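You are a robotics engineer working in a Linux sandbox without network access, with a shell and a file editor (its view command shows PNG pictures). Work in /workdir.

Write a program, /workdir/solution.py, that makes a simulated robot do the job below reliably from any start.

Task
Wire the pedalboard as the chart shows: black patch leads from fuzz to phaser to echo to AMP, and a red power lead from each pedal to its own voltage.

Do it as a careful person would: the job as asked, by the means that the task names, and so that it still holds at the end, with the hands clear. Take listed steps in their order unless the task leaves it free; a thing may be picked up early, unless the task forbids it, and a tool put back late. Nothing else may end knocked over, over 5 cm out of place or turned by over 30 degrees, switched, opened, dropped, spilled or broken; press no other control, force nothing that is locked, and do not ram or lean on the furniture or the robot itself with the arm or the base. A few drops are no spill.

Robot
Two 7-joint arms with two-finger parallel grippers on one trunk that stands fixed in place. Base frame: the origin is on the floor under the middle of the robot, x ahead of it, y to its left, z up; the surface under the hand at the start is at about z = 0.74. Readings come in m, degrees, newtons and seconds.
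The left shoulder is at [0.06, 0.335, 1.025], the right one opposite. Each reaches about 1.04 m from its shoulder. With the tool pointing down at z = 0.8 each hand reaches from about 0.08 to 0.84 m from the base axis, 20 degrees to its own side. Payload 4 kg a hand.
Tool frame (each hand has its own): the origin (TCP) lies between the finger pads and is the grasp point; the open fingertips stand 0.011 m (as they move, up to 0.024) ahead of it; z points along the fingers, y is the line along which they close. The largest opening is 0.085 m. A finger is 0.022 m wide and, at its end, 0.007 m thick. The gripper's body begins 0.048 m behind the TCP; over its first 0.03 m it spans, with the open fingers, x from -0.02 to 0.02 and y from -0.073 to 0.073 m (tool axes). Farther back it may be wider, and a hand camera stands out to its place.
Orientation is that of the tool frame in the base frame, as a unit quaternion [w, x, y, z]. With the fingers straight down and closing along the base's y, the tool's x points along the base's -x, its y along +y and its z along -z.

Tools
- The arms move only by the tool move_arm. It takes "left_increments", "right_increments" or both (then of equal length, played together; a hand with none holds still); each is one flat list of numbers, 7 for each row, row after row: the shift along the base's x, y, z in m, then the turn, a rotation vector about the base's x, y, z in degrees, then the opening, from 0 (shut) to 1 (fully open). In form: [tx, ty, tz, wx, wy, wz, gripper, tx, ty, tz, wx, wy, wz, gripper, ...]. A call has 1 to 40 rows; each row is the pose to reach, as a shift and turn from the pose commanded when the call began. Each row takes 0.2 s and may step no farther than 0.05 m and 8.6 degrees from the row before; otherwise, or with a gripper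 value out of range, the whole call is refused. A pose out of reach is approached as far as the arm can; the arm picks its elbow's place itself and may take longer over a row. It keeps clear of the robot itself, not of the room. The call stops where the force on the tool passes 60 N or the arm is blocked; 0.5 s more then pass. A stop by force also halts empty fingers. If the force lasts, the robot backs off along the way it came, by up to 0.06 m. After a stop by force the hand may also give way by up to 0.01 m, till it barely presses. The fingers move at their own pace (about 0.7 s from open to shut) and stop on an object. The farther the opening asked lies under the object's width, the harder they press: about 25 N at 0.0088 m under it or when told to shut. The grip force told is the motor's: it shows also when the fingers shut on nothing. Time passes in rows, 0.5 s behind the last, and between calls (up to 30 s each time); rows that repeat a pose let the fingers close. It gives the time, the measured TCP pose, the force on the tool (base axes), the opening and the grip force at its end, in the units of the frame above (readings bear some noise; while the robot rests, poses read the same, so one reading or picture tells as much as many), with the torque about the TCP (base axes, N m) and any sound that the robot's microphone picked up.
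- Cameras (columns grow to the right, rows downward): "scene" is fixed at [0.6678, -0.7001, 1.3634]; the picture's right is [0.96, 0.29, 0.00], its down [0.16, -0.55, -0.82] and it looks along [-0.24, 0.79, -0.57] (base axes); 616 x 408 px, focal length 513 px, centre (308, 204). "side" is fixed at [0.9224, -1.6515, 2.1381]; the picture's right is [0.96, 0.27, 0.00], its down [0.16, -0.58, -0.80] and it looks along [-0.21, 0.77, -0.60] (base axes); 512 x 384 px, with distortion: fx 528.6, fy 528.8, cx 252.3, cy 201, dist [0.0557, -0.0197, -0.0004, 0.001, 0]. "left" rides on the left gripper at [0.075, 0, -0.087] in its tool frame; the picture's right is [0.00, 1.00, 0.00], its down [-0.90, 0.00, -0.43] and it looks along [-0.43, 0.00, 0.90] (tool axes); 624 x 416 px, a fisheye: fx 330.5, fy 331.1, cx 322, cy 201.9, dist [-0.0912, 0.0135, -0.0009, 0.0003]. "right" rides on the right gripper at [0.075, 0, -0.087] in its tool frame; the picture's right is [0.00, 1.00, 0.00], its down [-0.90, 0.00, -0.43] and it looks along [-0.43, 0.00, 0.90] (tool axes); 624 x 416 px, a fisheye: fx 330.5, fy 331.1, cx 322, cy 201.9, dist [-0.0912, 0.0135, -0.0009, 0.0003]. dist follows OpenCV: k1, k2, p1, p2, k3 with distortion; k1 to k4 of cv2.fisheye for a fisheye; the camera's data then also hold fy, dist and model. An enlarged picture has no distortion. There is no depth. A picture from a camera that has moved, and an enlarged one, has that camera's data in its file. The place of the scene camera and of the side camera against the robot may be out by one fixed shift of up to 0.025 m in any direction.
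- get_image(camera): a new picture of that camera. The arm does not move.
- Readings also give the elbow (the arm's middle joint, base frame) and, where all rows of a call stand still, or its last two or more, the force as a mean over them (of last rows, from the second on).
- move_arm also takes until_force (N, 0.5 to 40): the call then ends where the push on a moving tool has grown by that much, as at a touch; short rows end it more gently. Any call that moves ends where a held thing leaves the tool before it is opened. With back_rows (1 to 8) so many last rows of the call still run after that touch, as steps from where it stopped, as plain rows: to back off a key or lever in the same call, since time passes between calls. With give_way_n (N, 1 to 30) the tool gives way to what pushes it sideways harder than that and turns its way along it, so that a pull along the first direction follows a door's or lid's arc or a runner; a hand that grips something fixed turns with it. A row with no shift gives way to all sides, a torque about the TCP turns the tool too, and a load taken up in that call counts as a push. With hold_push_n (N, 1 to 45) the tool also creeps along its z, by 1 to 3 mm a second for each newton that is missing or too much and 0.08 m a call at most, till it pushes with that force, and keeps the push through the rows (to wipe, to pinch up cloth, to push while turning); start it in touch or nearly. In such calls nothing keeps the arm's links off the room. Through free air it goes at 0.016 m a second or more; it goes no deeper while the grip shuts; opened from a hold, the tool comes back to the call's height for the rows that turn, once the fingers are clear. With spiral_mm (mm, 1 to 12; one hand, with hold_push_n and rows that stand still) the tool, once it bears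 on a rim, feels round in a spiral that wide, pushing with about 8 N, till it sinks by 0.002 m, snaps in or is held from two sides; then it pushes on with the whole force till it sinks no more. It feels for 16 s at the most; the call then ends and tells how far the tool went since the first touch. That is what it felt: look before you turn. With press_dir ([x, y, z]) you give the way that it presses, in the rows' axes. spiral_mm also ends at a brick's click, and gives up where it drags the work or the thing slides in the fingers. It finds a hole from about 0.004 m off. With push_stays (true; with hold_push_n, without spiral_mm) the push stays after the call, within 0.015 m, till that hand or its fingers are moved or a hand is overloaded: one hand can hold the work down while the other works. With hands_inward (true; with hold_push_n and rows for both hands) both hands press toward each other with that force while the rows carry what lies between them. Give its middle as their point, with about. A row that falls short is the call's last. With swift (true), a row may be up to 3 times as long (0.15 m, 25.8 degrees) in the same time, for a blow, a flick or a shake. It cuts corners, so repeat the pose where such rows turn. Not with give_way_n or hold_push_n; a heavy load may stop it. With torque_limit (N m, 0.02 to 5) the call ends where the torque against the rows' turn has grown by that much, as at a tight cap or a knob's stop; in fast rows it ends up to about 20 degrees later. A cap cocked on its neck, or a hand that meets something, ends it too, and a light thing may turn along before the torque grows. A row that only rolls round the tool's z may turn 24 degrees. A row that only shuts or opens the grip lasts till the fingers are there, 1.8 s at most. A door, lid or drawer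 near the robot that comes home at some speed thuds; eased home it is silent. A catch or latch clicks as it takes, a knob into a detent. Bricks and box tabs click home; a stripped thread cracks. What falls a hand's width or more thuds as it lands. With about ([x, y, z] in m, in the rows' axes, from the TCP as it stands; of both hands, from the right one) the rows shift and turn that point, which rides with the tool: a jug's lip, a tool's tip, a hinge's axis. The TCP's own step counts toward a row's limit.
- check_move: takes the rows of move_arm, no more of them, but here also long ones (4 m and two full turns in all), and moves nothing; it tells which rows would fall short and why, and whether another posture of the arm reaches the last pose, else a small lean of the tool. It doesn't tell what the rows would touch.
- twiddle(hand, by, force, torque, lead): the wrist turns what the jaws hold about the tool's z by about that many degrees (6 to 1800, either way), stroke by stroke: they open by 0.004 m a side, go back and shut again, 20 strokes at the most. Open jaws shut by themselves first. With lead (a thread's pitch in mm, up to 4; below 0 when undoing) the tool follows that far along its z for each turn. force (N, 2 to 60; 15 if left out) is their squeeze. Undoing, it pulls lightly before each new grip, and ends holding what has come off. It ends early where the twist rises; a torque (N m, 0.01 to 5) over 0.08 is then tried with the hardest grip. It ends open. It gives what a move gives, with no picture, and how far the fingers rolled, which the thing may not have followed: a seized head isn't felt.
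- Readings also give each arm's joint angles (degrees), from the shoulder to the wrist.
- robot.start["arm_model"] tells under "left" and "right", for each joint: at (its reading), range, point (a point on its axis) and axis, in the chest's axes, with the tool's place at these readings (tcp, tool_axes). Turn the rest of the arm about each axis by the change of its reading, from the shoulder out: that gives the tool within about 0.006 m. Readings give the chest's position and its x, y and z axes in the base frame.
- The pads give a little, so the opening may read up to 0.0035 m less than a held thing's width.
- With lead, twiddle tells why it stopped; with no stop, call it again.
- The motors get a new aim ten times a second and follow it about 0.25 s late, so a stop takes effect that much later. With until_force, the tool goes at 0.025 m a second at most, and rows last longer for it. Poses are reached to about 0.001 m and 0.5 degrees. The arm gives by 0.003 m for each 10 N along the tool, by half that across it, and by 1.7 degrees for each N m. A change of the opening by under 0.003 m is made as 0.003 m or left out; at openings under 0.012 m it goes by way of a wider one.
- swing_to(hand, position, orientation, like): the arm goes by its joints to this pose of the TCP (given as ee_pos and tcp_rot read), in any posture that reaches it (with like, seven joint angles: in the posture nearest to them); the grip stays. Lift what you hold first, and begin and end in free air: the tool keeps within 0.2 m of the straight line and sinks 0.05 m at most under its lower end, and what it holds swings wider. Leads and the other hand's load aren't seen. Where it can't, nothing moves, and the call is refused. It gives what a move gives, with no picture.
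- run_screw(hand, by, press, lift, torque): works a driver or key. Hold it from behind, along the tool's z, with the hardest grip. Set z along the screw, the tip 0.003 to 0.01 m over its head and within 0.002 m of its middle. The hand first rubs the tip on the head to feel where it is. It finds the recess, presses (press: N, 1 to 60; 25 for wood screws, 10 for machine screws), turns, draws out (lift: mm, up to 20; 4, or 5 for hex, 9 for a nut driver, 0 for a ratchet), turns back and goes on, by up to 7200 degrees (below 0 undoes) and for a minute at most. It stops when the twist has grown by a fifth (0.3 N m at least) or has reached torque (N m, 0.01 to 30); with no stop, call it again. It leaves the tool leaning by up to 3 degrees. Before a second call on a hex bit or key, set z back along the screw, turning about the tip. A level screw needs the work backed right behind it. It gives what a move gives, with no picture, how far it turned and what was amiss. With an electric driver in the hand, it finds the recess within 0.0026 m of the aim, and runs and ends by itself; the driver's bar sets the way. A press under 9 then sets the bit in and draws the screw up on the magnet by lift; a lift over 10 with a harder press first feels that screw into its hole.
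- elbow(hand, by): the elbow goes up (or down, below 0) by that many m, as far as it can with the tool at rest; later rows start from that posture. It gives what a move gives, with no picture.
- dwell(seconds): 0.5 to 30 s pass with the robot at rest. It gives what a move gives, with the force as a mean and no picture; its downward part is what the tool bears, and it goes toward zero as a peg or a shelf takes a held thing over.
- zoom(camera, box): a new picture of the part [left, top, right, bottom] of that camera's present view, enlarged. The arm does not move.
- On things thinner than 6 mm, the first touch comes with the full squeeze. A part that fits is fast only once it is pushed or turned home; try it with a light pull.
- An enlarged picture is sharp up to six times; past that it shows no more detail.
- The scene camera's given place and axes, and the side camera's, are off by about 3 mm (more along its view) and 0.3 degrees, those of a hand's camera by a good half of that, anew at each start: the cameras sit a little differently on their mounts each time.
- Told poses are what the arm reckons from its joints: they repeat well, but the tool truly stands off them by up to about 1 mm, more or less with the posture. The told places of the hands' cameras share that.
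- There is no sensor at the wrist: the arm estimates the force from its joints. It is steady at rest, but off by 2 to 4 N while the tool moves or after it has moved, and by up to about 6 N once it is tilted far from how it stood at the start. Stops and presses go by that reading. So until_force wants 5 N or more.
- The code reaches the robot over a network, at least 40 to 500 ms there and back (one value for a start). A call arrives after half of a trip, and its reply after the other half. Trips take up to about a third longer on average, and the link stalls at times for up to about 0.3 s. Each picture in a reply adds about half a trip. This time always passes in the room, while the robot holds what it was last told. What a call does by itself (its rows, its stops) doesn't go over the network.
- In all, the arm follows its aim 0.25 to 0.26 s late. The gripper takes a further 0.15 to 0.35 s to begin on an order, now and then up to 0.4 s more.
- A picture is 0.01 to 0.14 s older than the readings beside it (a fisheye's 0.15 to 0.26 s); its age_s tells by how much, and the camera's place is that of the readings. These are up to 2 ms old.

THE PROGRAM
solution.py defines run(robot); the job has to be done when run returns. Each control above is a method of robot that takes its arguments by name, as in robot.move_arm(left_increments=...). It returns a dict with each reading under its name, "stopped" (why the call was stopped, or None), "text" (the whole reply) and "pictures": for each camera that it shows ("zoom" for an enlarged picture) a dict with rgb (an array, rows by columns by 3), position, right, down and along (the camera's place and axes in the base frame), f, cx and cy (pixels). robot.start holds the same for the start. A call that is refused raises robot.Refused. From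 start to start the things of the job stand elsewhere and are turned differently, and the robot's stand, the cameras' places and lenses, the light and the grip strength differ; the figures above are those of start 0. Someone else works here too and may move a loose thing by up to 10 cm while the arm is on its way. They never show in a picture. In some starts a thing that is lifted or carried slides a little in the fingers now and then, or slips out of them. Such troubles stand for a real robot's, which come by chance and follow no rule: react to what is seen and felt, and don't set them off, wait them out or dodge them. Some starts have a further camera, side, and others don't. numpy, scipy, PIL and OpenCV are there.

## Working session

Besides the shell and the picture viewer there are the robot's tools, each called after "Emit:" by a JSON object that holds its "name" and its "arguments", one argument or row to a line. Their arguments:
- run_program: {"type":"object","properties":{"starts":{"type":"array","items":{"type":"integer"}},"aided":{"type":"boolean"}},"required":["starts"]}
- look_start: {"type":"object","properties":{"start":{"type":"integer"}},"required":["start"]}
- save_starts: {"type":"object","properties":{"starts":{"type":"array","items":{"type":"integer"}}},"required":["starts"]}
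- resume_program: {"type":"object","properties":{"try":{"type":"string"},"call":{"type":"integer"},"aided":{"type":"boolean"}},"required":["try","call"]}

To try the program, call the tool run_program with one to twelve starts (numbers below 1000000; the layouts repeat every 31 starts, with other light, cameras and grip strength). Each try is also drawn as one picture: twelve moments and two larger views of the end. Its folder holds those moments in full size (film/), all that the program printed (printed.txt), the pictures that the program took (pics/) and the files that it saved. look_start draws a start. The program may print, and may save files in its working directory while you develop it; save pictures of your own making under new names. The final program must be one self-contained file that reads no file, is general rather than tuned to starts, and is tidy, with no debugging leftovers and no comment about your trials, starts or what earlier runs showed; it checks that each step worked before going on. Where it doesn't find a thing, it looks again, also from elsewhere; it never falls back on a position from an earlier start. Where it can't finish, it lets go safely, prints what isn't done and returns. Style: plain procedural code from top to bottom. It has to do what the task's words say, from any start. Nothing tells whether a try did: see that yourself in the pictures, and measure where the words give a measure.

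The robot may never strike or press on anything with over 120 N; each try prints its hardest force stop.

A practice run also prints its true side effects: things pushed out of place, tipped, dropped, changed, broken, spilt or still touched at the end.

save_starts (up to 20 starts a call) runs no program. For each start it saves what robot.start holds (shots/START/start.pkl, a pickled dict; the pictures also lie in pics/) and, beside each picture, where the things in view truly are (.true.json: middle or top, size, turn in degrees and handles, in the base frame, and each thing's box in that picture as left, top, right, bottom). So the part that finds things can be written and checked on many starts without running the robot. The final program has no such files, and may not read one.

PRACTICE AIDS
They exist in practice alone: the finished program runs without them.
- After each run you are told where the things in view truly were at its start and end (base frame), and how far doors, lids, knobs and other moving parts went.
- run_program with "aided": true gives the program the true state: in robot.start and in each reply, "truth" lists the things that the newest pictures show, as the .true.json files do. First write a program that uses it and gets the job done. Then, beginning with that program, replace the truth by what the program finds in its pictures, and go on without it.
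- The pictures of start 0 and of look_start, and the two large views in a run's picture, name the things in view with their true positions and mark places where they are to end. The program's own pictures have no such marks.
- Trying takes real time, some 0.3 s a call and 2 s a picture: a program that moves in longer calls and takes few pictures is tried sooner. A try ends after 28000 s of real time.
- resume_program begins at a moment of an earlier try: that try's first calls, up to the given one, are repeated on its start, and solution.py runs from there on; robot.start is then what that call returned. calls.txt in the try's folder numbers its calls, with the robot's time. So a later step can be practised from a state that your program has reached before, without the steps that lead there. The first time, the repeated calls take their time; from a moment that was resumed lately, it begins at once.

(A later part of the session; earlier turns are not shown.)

```bash
cd /workdir; cat src/c_leads.py; cat src/b_board.py
```

```text
# ---------------------------------------------------------------- the leads

def lead_marks(rgb):
    """Per pixel of a plan at 1 mm: black cable, red lead, brightness against the ground, and bare table."""
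    c = np.float32(rgb)
    ground = cv2.dilate(np.float32(cv2.medianBlur(rgb, 41)) + 4, np.ones((31, 31)))
    light, pale = c.max(2), c.min(2)
    share = c / (c.sum(2, keepdims=True) + 30)
    red = ramp(share[..., 0] - share[..., 1], 0.08, 0.28) * ramp(share[..., 1] - share[..., 2], 0.13, 0.08)
    dip = 1 - light / np.minimum(cv2.morphologyEx(light, cv2.MORPH_CLOSE, np.ones((17, 17))) + 4, 1.1 * ground.max(2))
    grey = (pale > 0.7 * np.percentile(pale, 75)) & (share[..., 0] - share[..., 2] < 0.1)
    green = share[..., 1] - np.maximum(share[..., 0], share[..., 2]) > 0.04
    return {'patch': ramp(dip, 0.25, 0.65), 'power': red, 'bare': np.float32(grey | green), 'light': c[..., 1] / ground[..., 1]}


def make_plan(pictures, frame, u_range, v_range):
    """The table seen from above at 1 mm a pixel, from pictures that share one viewpoint."""
    v, u = np.mgrid[v_range[0]:v_range[1]:0.001, u_range[0]:u_range[1]:0.001]
    grid = place(frame, u, v, TABLE + 0.005)
    plan = {'frame': frame, 'corner': (u_range[0], v_range[0]), 'eye': np.array(pictures[0]['position'])}
    depth = np.zeros(u.shape)
    for picture in pictures:
        pixels = np.float32(project(picture, grid))
        inside = np.minimum(pixels, np.array(picture['rgb'].shape[1::-1]) - 1 - pixels).min(2)
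        rgb = cv2.remap(picture['rgb'], pixels[..., 0], pixels[..., 1], cv2.INTER_LINEAR, borderMode=cv2.BORDER_REPLICATE)
        for name, mark in lead_marks(rgb).items():
            plan[name] = np.float32(np.where(inside > depth, mark, plan.get(name, 0.0)))
        depth = np.maximum(depth, inside)
    plan['seen'] = np.float32(depth > 0)
    return plan


def plan_pixels(plan, points):
    """Where points show on the plan: along the line of sight down to its level."""
    eye = plan['eye']
    flat = eye + (points - eye) * (eye[2] - TABLE - 0.005) / (eye[2] - points[..., 2:])
    u, v = on_board(plan['frame'], flat)
    return np.array([v - plan['corner'][1], u - plan['corner'][0]]) * 1000


def read(plan, name, points):
    return ndimage.map_coordinates(plan[name], plan_pixels(plan, np.asarray(points)), order=1)


def plug_score(plan, kind, centres, yaws):
    """How much the plan looks like a plug with its barrel at each centre, pointing along each yaw."""
    ahead, aside = heading(yaws)[:, None, None], heading(yaws + 90.0)[:, None, None]

    def spots(name, along, across, up=0.0):
        along, across = np.array(along)[:, None, None], np.array(across)[:, None]
        return read(plan, name, centres[:, None, None] + (along * ahead + across * aside + up * UP) / 1000)

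    def mean(*where):
        return spots(*where).mean((1, 2))

    def ridge(along, middle, side):
        top, flanks = spots('light', along, middle).max(2), []
        for rim in (spots('light', along, s * np.array(side)).min(2) for s in (-1, 1)):
            flanks.append(ramp(top - rim, 0.04, 0.22) * (0.35 + 0.65 * ramp(rim / np.clip(top, 0.5, 1.0), 0.36, 0.5)))
        return np.sqrt(flanks[0] * flanks[1]).mean(1)

    barrel, pin = (-12, -7, -2, 3, 8, 12), (20, 26, 32, 38, 42)
    if kind == 'power':
        body = mean('power', barrel, (-4, 0, 4))
        tail = mean('power', (-20, -25, -30), (0,))
        clear = 1 - np.minimum(*(mean('power', (17, 20), (-4, 0, 4), up) for up in (-4, 4)))
        clear *= np.minimum(*(mean('power', (11, 13), (-3, 3), up) for up in (-3, 3)))
        waist = 1 - mean('power', (-26, -30), (-5, 5))
        flanks = 1 - mean('power', barrel, (-7.5, 7.5))
        return body ** 1.5 * np.sqrt(tail * clear * waist * flanks) * (0.8 + 0.2 * ridge((18, 21), (0,), (4,)))
    boot = mean('patch', (-17, -18.5), (-2.8, 0, 2.8), 2) ** 1.5 * mean('patch', (-22, -26, -30), (0,))
    metal = ramp(mean('light', (-13, -11), (-2, 0, 2), 5), 0.35, 0.75) * (1 - mean('power', barrel + pin, (0,)))
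    body = ridge(barrel, (-3, 0, 3), (7, 8.5))
    dull = ramp(mean('light', pin, (-8, 8)) - mean('light', pin, (-2, 0, 2)), 0.04, 0.2) * (1 - mean('patch', (50, 54), (-3, 0, 3)))
    return np.sqrt(boot * metal * body * (0.15 + 0.85 * np.maximum(ridge(pin, (-1.2, 1.2), (3.5, 5)), 0.8 * dull)))


def polish_plug(plan, kind, centre, yaw):
    for move in (0.0016, 0.0016, 0.0008, 0.0004):
        dx, dy, turn = (g.ravel() for g in np.mgrid[-2:3, -2:3, -2:3])
        centres, yaws = centre + np.c_[dx, dy, 0 * dx] * move, yaw + turn * move * 2000
        scores = plug_score(plan, kind, centres, yaws)
        centre, yaw = centres[scores.argmax()], yaws[scores.argmax()]
    return {'kind': kind, 'centre': centre, 'yaw': wrap(yaw), 'score': scores.max()}


def centre_plug(plan, plug):
    """The plug, shifted sideways and turned to lie evenly between the edges of its outline."""
    shape = PLUGS[plug['kind']]
    along = np.r_[np.arange(-0.012, 0.013, 0.003), np.arange(0.024, shape['tip'] - 0.002, 0.003)]
    half = np.where(along < BARREL, shape['radius'], 0.0031)
    shift, turn = (g.reshape(-1, 1) for g in np.mgrid[-0.005:0.0051:0.00025, -8:8.1:1.0])
    yaws = plug['yaw'] + turn
    centres = plug['centre'] + shift[..., None] * heading(plug['yaw'] + 90.0)

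    def spots(name, along, across):
        return read(plan, name, centres + np.c_[along] * heading(yaws) + np.c_[across] * heading(yaws + 90.0))

    score = 1.0
    for side in (-1, 1):
        step = spots('light', along, side * (half - 0.0007)) - spots('light', along, side * (half + 0.0007))
        boot = spots(plug['kind'], [-0.019, -0.021, -0.023, -0.026], side * np.array([0.0035, 0.003, 0.0025, 0.0018]))
        score = score * np.sqrt(np.minimum(abs(step), 0.25)).mean(1) * boot.mean(1)
    return dict(plug, centre=centres[score.argmax(), 0], yaw=wrap(yaws[score.argmax(), 0]))


def find_plugs(plan, table, kind):
    """The plugs of a kind that lie on the table, likeliest first."""
    thick = cv2.blur(plan[kind], (5, 5)) > (0.75 if kind == 'power' else 0.6)
    v, u = np.array(np.nonzero(thick[::2, ::2])) * 0.002 + np.array(plan['corner'])[::-1, None]
    seeds = place(plan['frame'], u, v, TABLE + PLUGS[kind]['radius'])
    yaws = np.tile(np.arange(0.0, 360.0, 10.0), len(seeds))
    centres = np.repeat(seeds, 36, 0) + (0.019 if kind == 'patch' else 0.0) * heading(yaws)
    scores = plug_score(plan, kind, centres, yaws) * (read(plan, 'hidden', centres) < 0.5)
    plugs = []
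    for _ in range(24):
        if scores.max(initial=0) < 0.25:
            break
        best = scores.argmax()
        plug = polish_plug(plan, kind, centres[best], yaws[best])
        scores[np.linalg.norm(centres - centres[best], axis=1) < 0.009] = 0
        offsets = [(plug['centre'] - p['centre']) @ attitude(p['yaw']) for p in plugs]
        if not any(abs(d[0]) < 0.03 and abs(d[1]) < 0.008 for d in offsets):
            plugs.append(plug)
    plugs = [p for p in plugs if p['score'] > 0.4 and within(table, p['centre']) > -0.015 and read(plan, 'hidden', [p['centre']]) < 0.5]
    return sorted(plugs, key=lambda p: -p['score'])


def plug_line(plug, start, end):
    return plug['centre'] + np.arange(start, end, 0.001)[:, None] * heading(plug['yaw'])


def paint(plan, image, points, width, value):
    cv2.polylines(image, [np.int32(np.round(plan_pixels(plan, points)[::-1].T))], False, value, width)


def map_hidden(plan, sockets):
    """Add to the plan where the board and the plugs in these sockets hide the table."""
    board, hidden = plan['frame'], np.zeros(plan['seen'].shape, np.uint8)
    paint(plan, hidden, place(board, [-0.01, 0.478], -0.010, BOX_Z[0]), 46, 1)
    for socket in sockets:
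        paint(plan, hidden, place(board, SOCKETS[socket], [0.0, 0.028], JACK_Z), 15, 1)
    plan['hidden'] = np.float32(hidden)


def table_outline(plan):
    """The table top as a convex outline: corners, and the inward normals of the edges from them."""
    labels = ndimage.label(ndimage.binary_opening(plan['bare'] > 0.5, iterations=2))[0]
    v, u = np.mgrid[0.03:0.12:0.005, 0.05:0.45:0.005]
    row, column = np.int32(plan_pixels(plan, place(plan['frame'], u, v, TABLE)))
    top = np.isin(labels, labels[row, column]) & (labels > 0)
    hull = cv2.approxPolyDP(cv2.convexHull(cv2.findNonZero(np.uint8(top))), 2.0, True)[:, 0] / 1000 + plan['corner']
    corners = place(plan['frame'], hull[:, 0], hull[:, 1], 0.0)
    normals = heading(bearing(np.roll(corners, -1, 0) - corners) + 90.0)
    return corners, normals * np.sign(np.sum((corners.mean(0) - corners) * normals, 1))[:, None]


def within(table, points):
    """How far points lie inside the table's edge."""
    corners, normals = table
    return (np.asarray(points) @ normals.T - np.sum(corners * normals, 1)).min(-1)


def seated_plug(board, kind, socket):
    return {'kind': kind, 'centre': place(board, SOCKETS[socket], BARREL + 0.001, JACK_Z), 'yaw': board[2], 'socket': socket}


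def seat_score(plan, board, kind, socket):
    """How much it looks as if a plug stood in the socket, from 0 to 1."""
    u, v = np.meshgrid(SOCKETS[socket] + np.arange(-0.006, 0.0061, 0.001), np.arange(0.022, 0.048, 0.002), indexing='ij')
    marks = np.minimum(*(read(plan, kind, place(board, u + side, v, JACK_Z)) for side in (-0.001, 0.001)))
    if kind == 'patch':
        marks = np.where(v > 0.032, marks, 0.0) * 1.8
    return min(marks.mean(1).max(), 1.0)


def cable_heights(first, second, lengths):
    """A cable lies on the table but for the stretch that hangs down from a seated plug."""
    lift = np.zeros_like(lengths)
    for plug, distance in ((first, lengths), (second, CABLE - lengths)):
        if plug and 'socket' in plug:
            t = ramp(distance, 0.0, 0.14)
            lift = np.maximum(lift, 1 - t * t * (3 - 2 * t))
    return TABLE + 0.003 + lift * (JACK_Z - TABLE - 0.003)


def trace(plan, table, plug, ends):
    """Follow a plug's cable. Gives a cost and a path to each of the ends; an end of None stands for any place."""
    step, turns = 0.005, np.array([0.0, -6, 6, -13, 13, -22, 22, -34, 34, -48, 48])
    lengths = np.arange(1, 73) * step
    heights = cable_heights(plug, ends[0], lengths)
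    points, yaws, costs = (plug['centre'] - TAIL * heading(plug['yaw']))[None], np.array([plug['yaw'] + 180.0]), np.zeros(1)
    history, best = [(points, None)], [(np.inf, 0, 0)] * len(ends)
    for k, (length, height) in enumerate(zip(lengths, heights), 1):
        parents = np.repeat(np.arange(len(points)), len(turns))
        turn = np.tile(turns, len(points))
        yaws, start = yaws[parents] + turn, points[parents]
        points = start + step * heading(yaws)
        points[:, 2] = height
        seen = (read(plan, plug['kind'], points) + read(plan, plug['kind'], (start + points) / 2)) / 2
        beyond = 0.004 - within(table, points)
        seen = np.where(beyond > 0, np.maximum(seen, 0.7 - 0.4 * ramp(beyond, 0.03, 0.08)), seen)
        seen = seen + (0.5 - seen) * read(plan, 'hidden', points)
        costs = costs[parents] + 1.0 - seen + np.where(beyond > 0, 0.25, 0.5) * np.minimum((turn / 25) ** 2, abs(turn) / 25)
        order = np.argsort(costs)[:18000]
        grain = np.where((beyond[order] > 0) | (costs[order] > costs.min() + 2.0), 2.0, 1.0)[:, None]
        cells = np.int64(np.round(np.c_[points[order, :2] / 0.002, yaws[order] % 360 / 10] / grain) * grain) @ [1 << 24, 1 << 8, 1]
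        keep = order[np.sort(np.unique(cells, return_index=True)[1])[:2000]]
        points, yaws, costs = points[keep], yaws[keep], costs[keep]
        history.append((points, parents[keep]))
        for i, end in enumerate(ends if abs(length - CABLE) < 0.06 else ()):
            total = costs + ((length - CABLE) / 0.014) ** 2
            if end:
                along, across, _ = ((points - end['centre']) @ attitude(end['yaw'])).T
                miss = np.hypot(np.maximum(abs(along - TAIL) - 0.003, 0), across)
                total = total + (miss / 0.003) ** 2 + (wrap(yaws - end['yaw']) / 30) ** 2
            best[i] = min(best[i], (total.min(), k, total.argmin()))
    found = []
    for cost, k, index in best:
        path = []
        for points, parents in history[k::-1]:
            path.append(points[index])
            index = 0 if parents is None else parents[index]
        found.append((min(cost, 30.0), np.array(path[::-1])))
    return found


def overlap(first, second):
    if first['path'] is None or second['path'] is None:
        return 0.0
    gaps = np.linalg.norm(first['path'][:, None, :2] - second['path'][:, :2], axis=2).min(1)
    return 0.3 * ramp(gaps, 0.004, 0.0025).sum()


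def pair_doubt(first, second, earlier):
    """Plugs more likely share a lead if they did so in these places before, or else lie side by side."""
    ends = np.array([first['centre'], second['centre']])
    doubt = 2.0 * ramp(abs(np.linalg.norm(ends[0] - ends[1]) - 0.035), 0.003, 0.015)
    doubt += 2.0 * ramp(abs(wrap(first['yaw'] - second['yaw'])), 8.0, 30.0)
    for before in earlier:
        for order in (before, before[::-1]):
            doubt = min(doubt, 4.0 * ramp(np.linalg.norm(ends - order, axis=1), 0.004, 0.03).sum() - 3.0)
    return doubt


def find_leads(plan, table, kind, plugs, seated, earlier, expected):
    """Sort the plugs and cables of a kind into three leads. seated lists the sockets filled so far, lead by lead,
    and expected tells by socket where the other end of a half-connected lead was laid.

    A lead has two ends (None where one can't be seen) and the path of its cable. Also gives by how much
    the next best reading, with another mate for a half-connected lead, is worse."""
    known = [[seated_plug(plan['frame'], kind, socket) for socket in sockets] for sockets in seated if sockets]
    plugs = plugs[:8 - sum(map(len, known))]
    weak = [15 * max(0.0, 0.8 - p['score']) - 10 * ramp(p['score'], 0.6, 0.85) for p in plugs] + [9.0]
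    groups = []
    for ends in known:
        mates, spot = ends[1:] or plugs + [None], expected.get(ends[0]['socket'])
        astray = [0.0 if spot is None else 8 * ramp(np.linalg.norm(m['centre'] - spot), 0.03, 0.09) if m else 8.0 for m in mates]
        groups.append([{'ends': [ends[0], mate], 'path': path, 'uses': {i} if mate and not ends[1:] else set(),
                        'cost': cost + (0 if ends[1:] else weak[i] + astray[i])}
                       for i, (mate, (cost, path)) in enumerate(zip(mates, trace(plan, table, ends[0], mates)))])
    if len(known) < 3:
        traces = [trace(plan, table, plug, plugs + [None]) for plug in plugs]
        fresh = [{'ends': [None, None], 'path': None, 'uses': set(), 'cost': 36.0}]
        for i, plug in enumerate(plugs):
            fresh.append({'ends': [plug, None], 'path': traces[i][-1][1], 'uses': {i}, 'cost': traces[i][-1][0] + weak[i] + weak[-1]})
            for j in range(i):
                a, b = (i, j) if traces[i][j][0] < traces[j][i][0] else (j, i)
                cost = traces[a][b][0] + weak[i] + weak[j] + pair_doubt(plugs[i], plugs[j], earlier)
                fresh.append({'ends': [plugs[a], plugs[b]], 'path': traces[a][b][1], 'uses': {i, j}, 'cost': cost})
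        groups += [fresh[:1] + sorted(fresh[1:], key=lambda lead: lead['cost'])[:18]] * (3 - len(known))
    readings = [(0.0, [])]
    for group in groups:
        readings = [(cost + lead['cost'] + sum(overlap(lead, other) for other in leads), leads + [lead])
                    for cost, leads in readings for lead in group if not any(lead['uses'] & other['uses'] for other in leads)]
        readings = sorted(readings, key=lambda reading: reading[0])[:150]
    cost, leads = readings[0]
    rivals = [c for c, others in readings if any(b['uses'] - a['uses'] for a, b in zip(leads[:len(known)], others))]
    return leads, min(rivals, default=cost + 50.0) - cost


# ---------------------------------------------------------------- the board

def pedal_colours(rgb):
    """How red (fuzz), yellow (phaser) and blue (echo) each pixel is."""
    c = cv2.GaussianBlur(np.float32(rgb), (0, 0), 1.0)
    r, g, b = np.moveaxis(c / (c.sum(2, keepdims=True) + 30), 2, 0)
    red = ramp(r - g, 0.15, 0.28) * ramp(g - b, 0.14, 0.08)
    yellow = ramp(g - b, 0.12, 0.22) * ramp(r - g, -0.03, 0.02) * ramp(r - g, 0.24, 0.17)
    blue = ramp(b - r, 0.12, 0.2) * ramp(g - r, 0.06, 0.12)
    return np.float32(np.dstack([red, yellow, blue]))


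def spot_board(pictures):
    """Search the whole workspace for the three pedals in their row; gives the board and a score."""
    cell = 0.008
    y, x = np.mgrid[-0.9:0.9:cell, -0.2:1.4:cell]
    grid = np.dstack([x, y, np.full_like(x, BOX_Z[1])])
    plan = sum(sample(p, pedal_colours(p['rgb']), grid) for p in pictures)
    dy, dx = np.mgrid[-36:37, -36:37] * cell
    best = (-1.0, None)
    for yaw in np.arange(-180.0, 180.0, 3.0):
        u, v = on_board((0, 0, yaw), np.dstack([dx, dy, 0 * dx]))
        score = 0
        for k, middle in enumerate(PEDALS):
            far = np.maximum(abs(u + 0.234 - middle), abs(v))
            top, around = far < 0.047, (far > 0.06) & (far < 0.085) & (v < 0.05)
            kernel = np.float32(top / top.sum() - 0.5 * around / around.sum())
            score = score + np.sqrt(np.maximum(cv2.filter2D(plan[..., k], -1, kernel, borderType=cv2.BORDER_CONSTANT), 0))
        at = np.unravel_index(score.argmax(), score.shape)
        if score[at] > best[0]:
            best = (score[at], np.array([*place((x[at], y[at], yaw), -0.234, 0.05, 0)[:2], yaw]))
    return best[1], best[0]


def outline_match(board, views, reach):
    """How well each pedal's outline follows the edge of its colour, from 0 to 1."""
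    scores = np.zeros(3)
    for k, middle in enumerate(PEDALS):
        u, v, z = np.meshgrid([middle - 0.0495, middle + 0.0495], [-0.0995, -0.0005], BOX_Z)
        corners = place(board, u.ravel(), v.ravel(), z.ravel())
        total, count = 0.0, 0.0
        for picture, colours in views:
            hull = cv2.convexHull(np.float32(project(picture, corners)))[:, 0]
            edges = np.roll(hull, -1, 0) - hull
            lengths = np.linalg.norm(edges, axis=1) + 1e-6
            inward = edges[:, ::-1] * [-1, 1] / lengths[:, None] * reach
            along = hull[:, None] + edges[:, None] * np.linspace(0.1, 0.9, 14)[:, None]
            inner, outer = (ndimage.map_coordinates(colours[k], (along + side * inward[:, None]).T[::-1], order=1, cval=np.nan)
                            for side in (1, -1))
            total += np.nansum((inner - outer) * lengths)
            count += np.sum(np.isfinite(inner - outer) * lengths)
        scores[k] = total / max(count, 2000.0)
    return scores


def fit_board(pictures, board):
    """Refine the board's pose on the pedals' outlines; gives it with the worst pedal's match."""
    colours = [pedal_colours(p['rgb']) for p in pictures]
    for reach, move in ((20.0, 0.02), (7.0, 0.006), (2.5, 0.002)):
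        views = [(p, [cv2.GaussianBlur(c[..., k], (0, 0), reach * 0.7) for k in range(3)]) for p, c in zip(pictures, colours)]
        simplex = np.vstack([board, board + np.diag([move, move, 200 * move])])
        board = optimize.minimize(lambda b: -outline_match(b, views, reach).sum(), board, method='Nelder-Mead',
                                  options=dict(initial_simplex=simplex, maxfev=110, xatol=1e-4, fatol=1e-4)).x
    return board, outline_match(board, views, 5.0).min()


def lookout(board, u):
    """A pose of the right hand from which its camera sees the table in front of the board."""
    options = []
    for v in np.arange(0.14, 0.36, 0.03):
        angles = (board[2], np.degrees(np.arctan2(v, 0.44)) - 29.5, 0.0)
        axes = attitude(*angles)
        position = place(board, u, v, TABLE + 0.44) - axes @ CAMERA
        options.append((min(reach_margin('right', position, axes), 0.06) - 0.1 * v, position, angles))
    return max(options, key=lambda option: option[0])[1:]
```

```bash
cd /workdir; cat dev/dry.py; cat dev/sv.py; cat dev/build.sh; cat dev/debug.py; cat dev/e5.py; cat dev/lg.py
```

```text
"""dry run of next_step on stored surveys: dry.py RUN call [RUN call ...]; draws the chosen action"""
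from ds import *
S=lib(); ims=[]; lab=[]
np.set_printoptions(suppress=True, precision=3, legacy='1.25')
act={}
S.take_turn=lambda *a:None; S.can_follow=lambda *a:True
S.connect=lambda r,j,g:(act.update(g=g),'home')[1]
S.take=lambda r,g:act.update(g=g)
S.now['clock']=0
S.log=lambda *a:print('  ',*a) if a[0] not in ('leads','SEATED') or 'leads' in sys.argv else None
for a in sys.argv[1:]:
    if 'start' in a: run=a; continue
    if a=='leads': continue
    a,_,att=a.partition(':')
    m=min(surveys(run),key=lambda m:abs(m['call']-int(a))); P=[picture(run,p) for p in m['pics']]; b=m['board']
    plan=S.make_plan(P,b,(-0.1,0.64),(-0.03,0.34)); job=dict(board=b,table=m['table'],failed=[],seated=m['seated'],earlier=m['earlier'],stuck=set())
    k,i=[(k,i) for k in S.WIRING for i in range(3) if len(m['seated'][k][i])<2][0]
    print(run,m['call'],k,i); t=time.time(); act.clear(); S.next_step(None,job,plan,k,i,int(att or 0)); print('   %.1f s'%(time.time()-t))
    im=draw(S,P,plan); g=act.get('g'); px=lambda X:tuple(int(x) for x in S.plan_pixels(plan,np.array([X]))[::-1,0])
    if g:
        cv2.circle(im,px(g['point'] if 'bed' in g else g['plug']['centre']),7,(255,0,255),2)
        if 'bed' in g: cv2.line(im,px(g['bed']-0.015*S.heading(g['bed_yaw'])),px(g['bed']+0.015*S.heading(g['bed_yaw'])),(0,120,255),9); cv2.line(im,px(g['bed']),px(g['bed']+0.028*S.heading(g['bed_yaw'])),(0,120,255),3)
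    ims.append(im[:330,40:680]); lab.append(f'{run} {m["call"]}')
mont(ims,3,labels=lab,scale=0.8)
"""sv.py run call [call...] : draw surveys with the current finder"""
from ld import *
import pickle,time
def marks(run): return pickle.load(open(f'/workdir/runs/{run}/marks.pkl','rb'))
def picture(run,meta):
    fs=sorted(glob.glob(f'/workdir/runs/{run}/pics/*zoom.png'),key=lambda f:int(f.split('/')[-1].split('_')[0]))
    K=marks(run)['kept']; i=[k['call'] for k in K].index(meta['call'])
    return dict(meta,rgb=np.array(Image.open(fs[i]).convert('RGB')))
def surveys(run): return [m for m in marks(run)['marks'] if m['tag']=='survey']
def desc(S,b,leads): return [(round(float(l['cost']),1), [e and (e.get('socket') or (*np.int32(np.array(S.on_board(b, e['centre'])) * 1000).tolist(), int(S.wrap(e['yaw'] - b[2])), round(float(e['score']), 2))) for e in l['ends']]) for l in leads]
if __name__=='__main__':
    S=lib(); ims=[];lab=[]; raw='raw' in sys.argv
    for a in sys.argv[1:]:
        if a=='raw': continue
        if 'start' in a: run=a; continue
        m=min(surveys(run),key=lambda m:abs(m['call']-int(a))); P=[picture(run,p) for p in m['pics']]; b=m['board']
        plan=S.make_plan(P,b,(-0.1,0.64),(-0.03,0.34)); tab=m['table'] or S.table_outline(plan); L=[]; S.map_hidden(plan,[s for k in S.PLUGS for l in m['seated'][k] for s in l])
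        if not raw:
          for k in S.PLUGS:
            l,mg=S.find_leads(plan,tab,k,S.find_plugs(plan,tab,k),m['seated'][k],m['earlier'][k]); L+=l; print(run,m['call'],k,desc(S,b,l),round(mg,1))
        ims.append(draw(S,P,plan,L,tab)); lab.append(f'{run} {m["call"]}')
    mont(ims,2,labels=lab)
#!/bin/bash
# build.sh [final]
cd /workdir
if [ "$1" = final ]; then cat src/*.py | grep -v '#D$' > solution.py; else cat src/*.py dev/debug.py > solution.py; fi
python3 -m py_compile solution.py && wc -l solution.py

import pickle, copy, traceback, time
_marks = []; _n = [0]; _kept = []
np.set_printoptions(suppress=True, precision=4, linewidth=200, legacy='1.25')
def log(*a):
    with open('log.txt', 'a') as f: print('[%d]' % _n[0], *a, file=f)
def brief(r):
    return [l[:300] for l in r['text'].split('\n') if l and not any(l.startswith(k) for k in ('left_', 'right_', 'chest', 'clock', 'left j', 'right j'))]
def keep(p, hand):
    _kept.append(dict({k: v for k, v in p.items() if k != 'rgb'}, call=_n[0], hand=hand, tool=tool_pose(hand), gap=now[hand + '_finger_gap'], truth=now.get('truth'))); return p
def mark(tag, **k):
    _marks.append(dict(copy.deepcopy(k), tag=tag, call=_n[0], pics=_kept[-2:] if tag == 'survey' else _kept[-1:]))
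    pickle.dump(dict(marks=_marks, kept=_kept, fix={h: lenses[h]['fix'] for h in lenses}), open('marks.pkl', 'wb'))
class _Count:
    def __init__(s, r): s.r = r; s.start = r.start; s.Refused = r.Refused
    def __getattr__(s, name):
        def f(**k):
            _n[0] += 1
            r = getattr(s.r, name)(**k)
            extra = [l for l in brief(r) if 'snap' not in l] if name in ('move_arm', 'swing_to') else None
            if extra: log('   !', extra)
            return r
        return f
_run = run
def run(robot):
    log('begin')
    try: _run(_Count(robot))
    except Exception:
        log(traceback.format_exc()); print(traceback.format_exc()[-600:])
    t = open('log.txt').read(); print({k: t.count(k) for k in ('SEATED', 'FAILED', 'SHIFT', 'BOOT', 'PULL', 'STUCK', 'SUSPECT', 'UNSURE', 'NOTHING') if k in t}, 'cpu', int(time.process_time()))

def run(robot):
    note(robot.start); hand='right'
    pic=note(robot.get_image(camera='right'))['pictures']['right']; lenses[hand]=mount(hand,pic)
    board, score = spot_board([pic])
    job = {'board': board, 'table': None, 'working': 'right', 'view': 0, 'failed': [], 'stuck': set(),
           'seated': {kind: [[], [], []] for kind in WIRING}, 'earlier': {kind: [] for kind in WIRING}}
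    def shot():
        robot.zoom(camera='scene',box=[110,0,518,408]); _kept.append(dict(call=-1))
    for kind,near,socket,(tu,tv,th) in (('patch',(141,75),'PHASER IN',(0.23,0.085,-90)),('power',(318,81),'SUPPLY 9V',(0.15,0.10,90))):
        plan=survey(robot,job); found=read_table(job,plan); board=job['board']
        plug=min(plan['plugs'],key=lambda p:np.hypot(*(np.array(on_board(board,p['centre']))*1000-near)))
        g=min((g for g in plugging_grips(job,plan,plug,socket) if g['hand']=='right'),key=lambda g:g['cost'])
        g=take(robot,g)
        if not g: print('no grip'); continue
        position, axes = tool_pose(hand)
        g['held'] = (g['plug']['centre'] - position) @ axes * [1, 0, 1]
        way=carry_stops(board,g)
        P=place(board,tu,tv,TABLE); d=heading(board[2]+th)
        ang=(board[2],g['angles'][1]+20,0)
        over=place(board,0.2,0.16,TABLE)
        ok=carry(robot,hand,way[:2]+[holding(g['held'],(over+plug['centre'])/2+0.2*UP,g['angles'])]); shot()
        ok=carry(robot,hand,[holding(g['held'],over+0.37*UP,ang)]); shot(); print(ok,now['right_finger_gap'],now['right_force'],tool_pose(hand)[0])
        pic=robot.zoom(camera='right',box=[104,0,520,416]); _kept.append(dict(call=-1))
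        P2=P+0.05*heading(board[2])
        ok=carry(robot,hand,[holding(g['held'],P2+0.37*UP,ang)])
        ok=carry(robot,hand,[holding(g['held'],P2+0.31*UP,ang)]); shot()
        ok=carry(robot,hand,[holding(g['held'],P2-0.06*d+0.22*UP,ang)]); shot()
        ok=carry(robot,hand,[holding(g['held'],P2-0.10*d+0.15*UP,ang)]); shot()
        ok=carry(robot,hand,way[2:3]); shot()
        go(robot, hand, way[3:], 0.0, step=0.012, until_force=SNAG)
        seen=find_socket(robot, hand, board, kind, socket)
        r=insert(robot,seen,g,0.0); print(r); let_go(robot,hand,0.022)
        if r=='home': job['seated'][kind][0].append(socket)
    survey(robot,job)
"""compact story of a run"""
import re,sys,glob
for run in sys.argv[1:]:
  for f in sorted(glob.glob(f'/workdir/runs/{run}/log.txt')):
    out=['']; way=boot=None
    for l in open(f):
        m=re.match(r'\[(\d+)\] (.*)',l)
        if not m: out.append('??'+l[:80].strip()); continue
        n,t=m.groups()
        if t.startswith('survey'): sv=n
        elif t.startswith('try'):
            k=re.match(r'try (\w)\w+ (.*?) \[ *(\S+) +(\S+) *\] \((.*?)\) (\S+) gap (\S+) retreat (\S+)',t).groups()
            out.append(f'{sv}:{"L " if k[0]=="l" else ""}{k[1].replace(" ","")}@{k[2]},{k[3]}'+(f' r{float(k[7])*1000:.0f}' if float(k[7]) else ''))
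        elif t.startswith('SHIFT') and ' to ' not in t: out.append(sv+':shift@'+','.join(t.split('[')[1].split(']')[0].split()))
        elif t.startswith('SHIFT'):
            k=re.match(r'SHIFT (\w)\w+ \[ *(\S+) +(\S+) *\] \[.*?\] (\S+) to \[ *(\S+) +(\S+) *\] .*?(\S+)$',t).groups(); out.append(f'{sv}:{"L " if k[0]=="l" else ""}{"way" if way==sv else "shift"}@{k[1]},{k[2]}/{float(k[3])*1000:.0f}>{k[4]},{k[5]}'+(f'(c{float(k[6]):.0f})' if float(k[6])>10 else ''))
        elif t.startswith('WAY'): way=sv
        elif t.startswith('down') and float(t.split('[')[1].split(']')[0].split()[2])>1.8: out[-1]+=' high'
        elif t.startswith('BOOT'):
            if boot==sv: out[-1]+=' BOOT2['+n+']'
            boot=sv
        elif t.startswith('NOTHING'):
            if not out[-1].endswith('N'): out.append(sv+':N')
            else: out[-1]+='N'
        elif t.startswith(('FAILED','STUCK','BOOT','PULL','UNSURE','SUSPECT','search')): out[-1]+=' '+t.split()[0]+'['+n+']'
        elif t.startswith('go failed'): out[-1]+=' go!'+n
        elif t.startswith('check_move'): out[-1]+=' chk!'
        elif 'thud' in t: out[-1]+=' THUD'+n
        elif t.startswith('gap') and float(t.split()[1])<0.0009: out[-1]+=' empty'
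    print(f.split('/')[-2],' | '.join(out),'\n')
```

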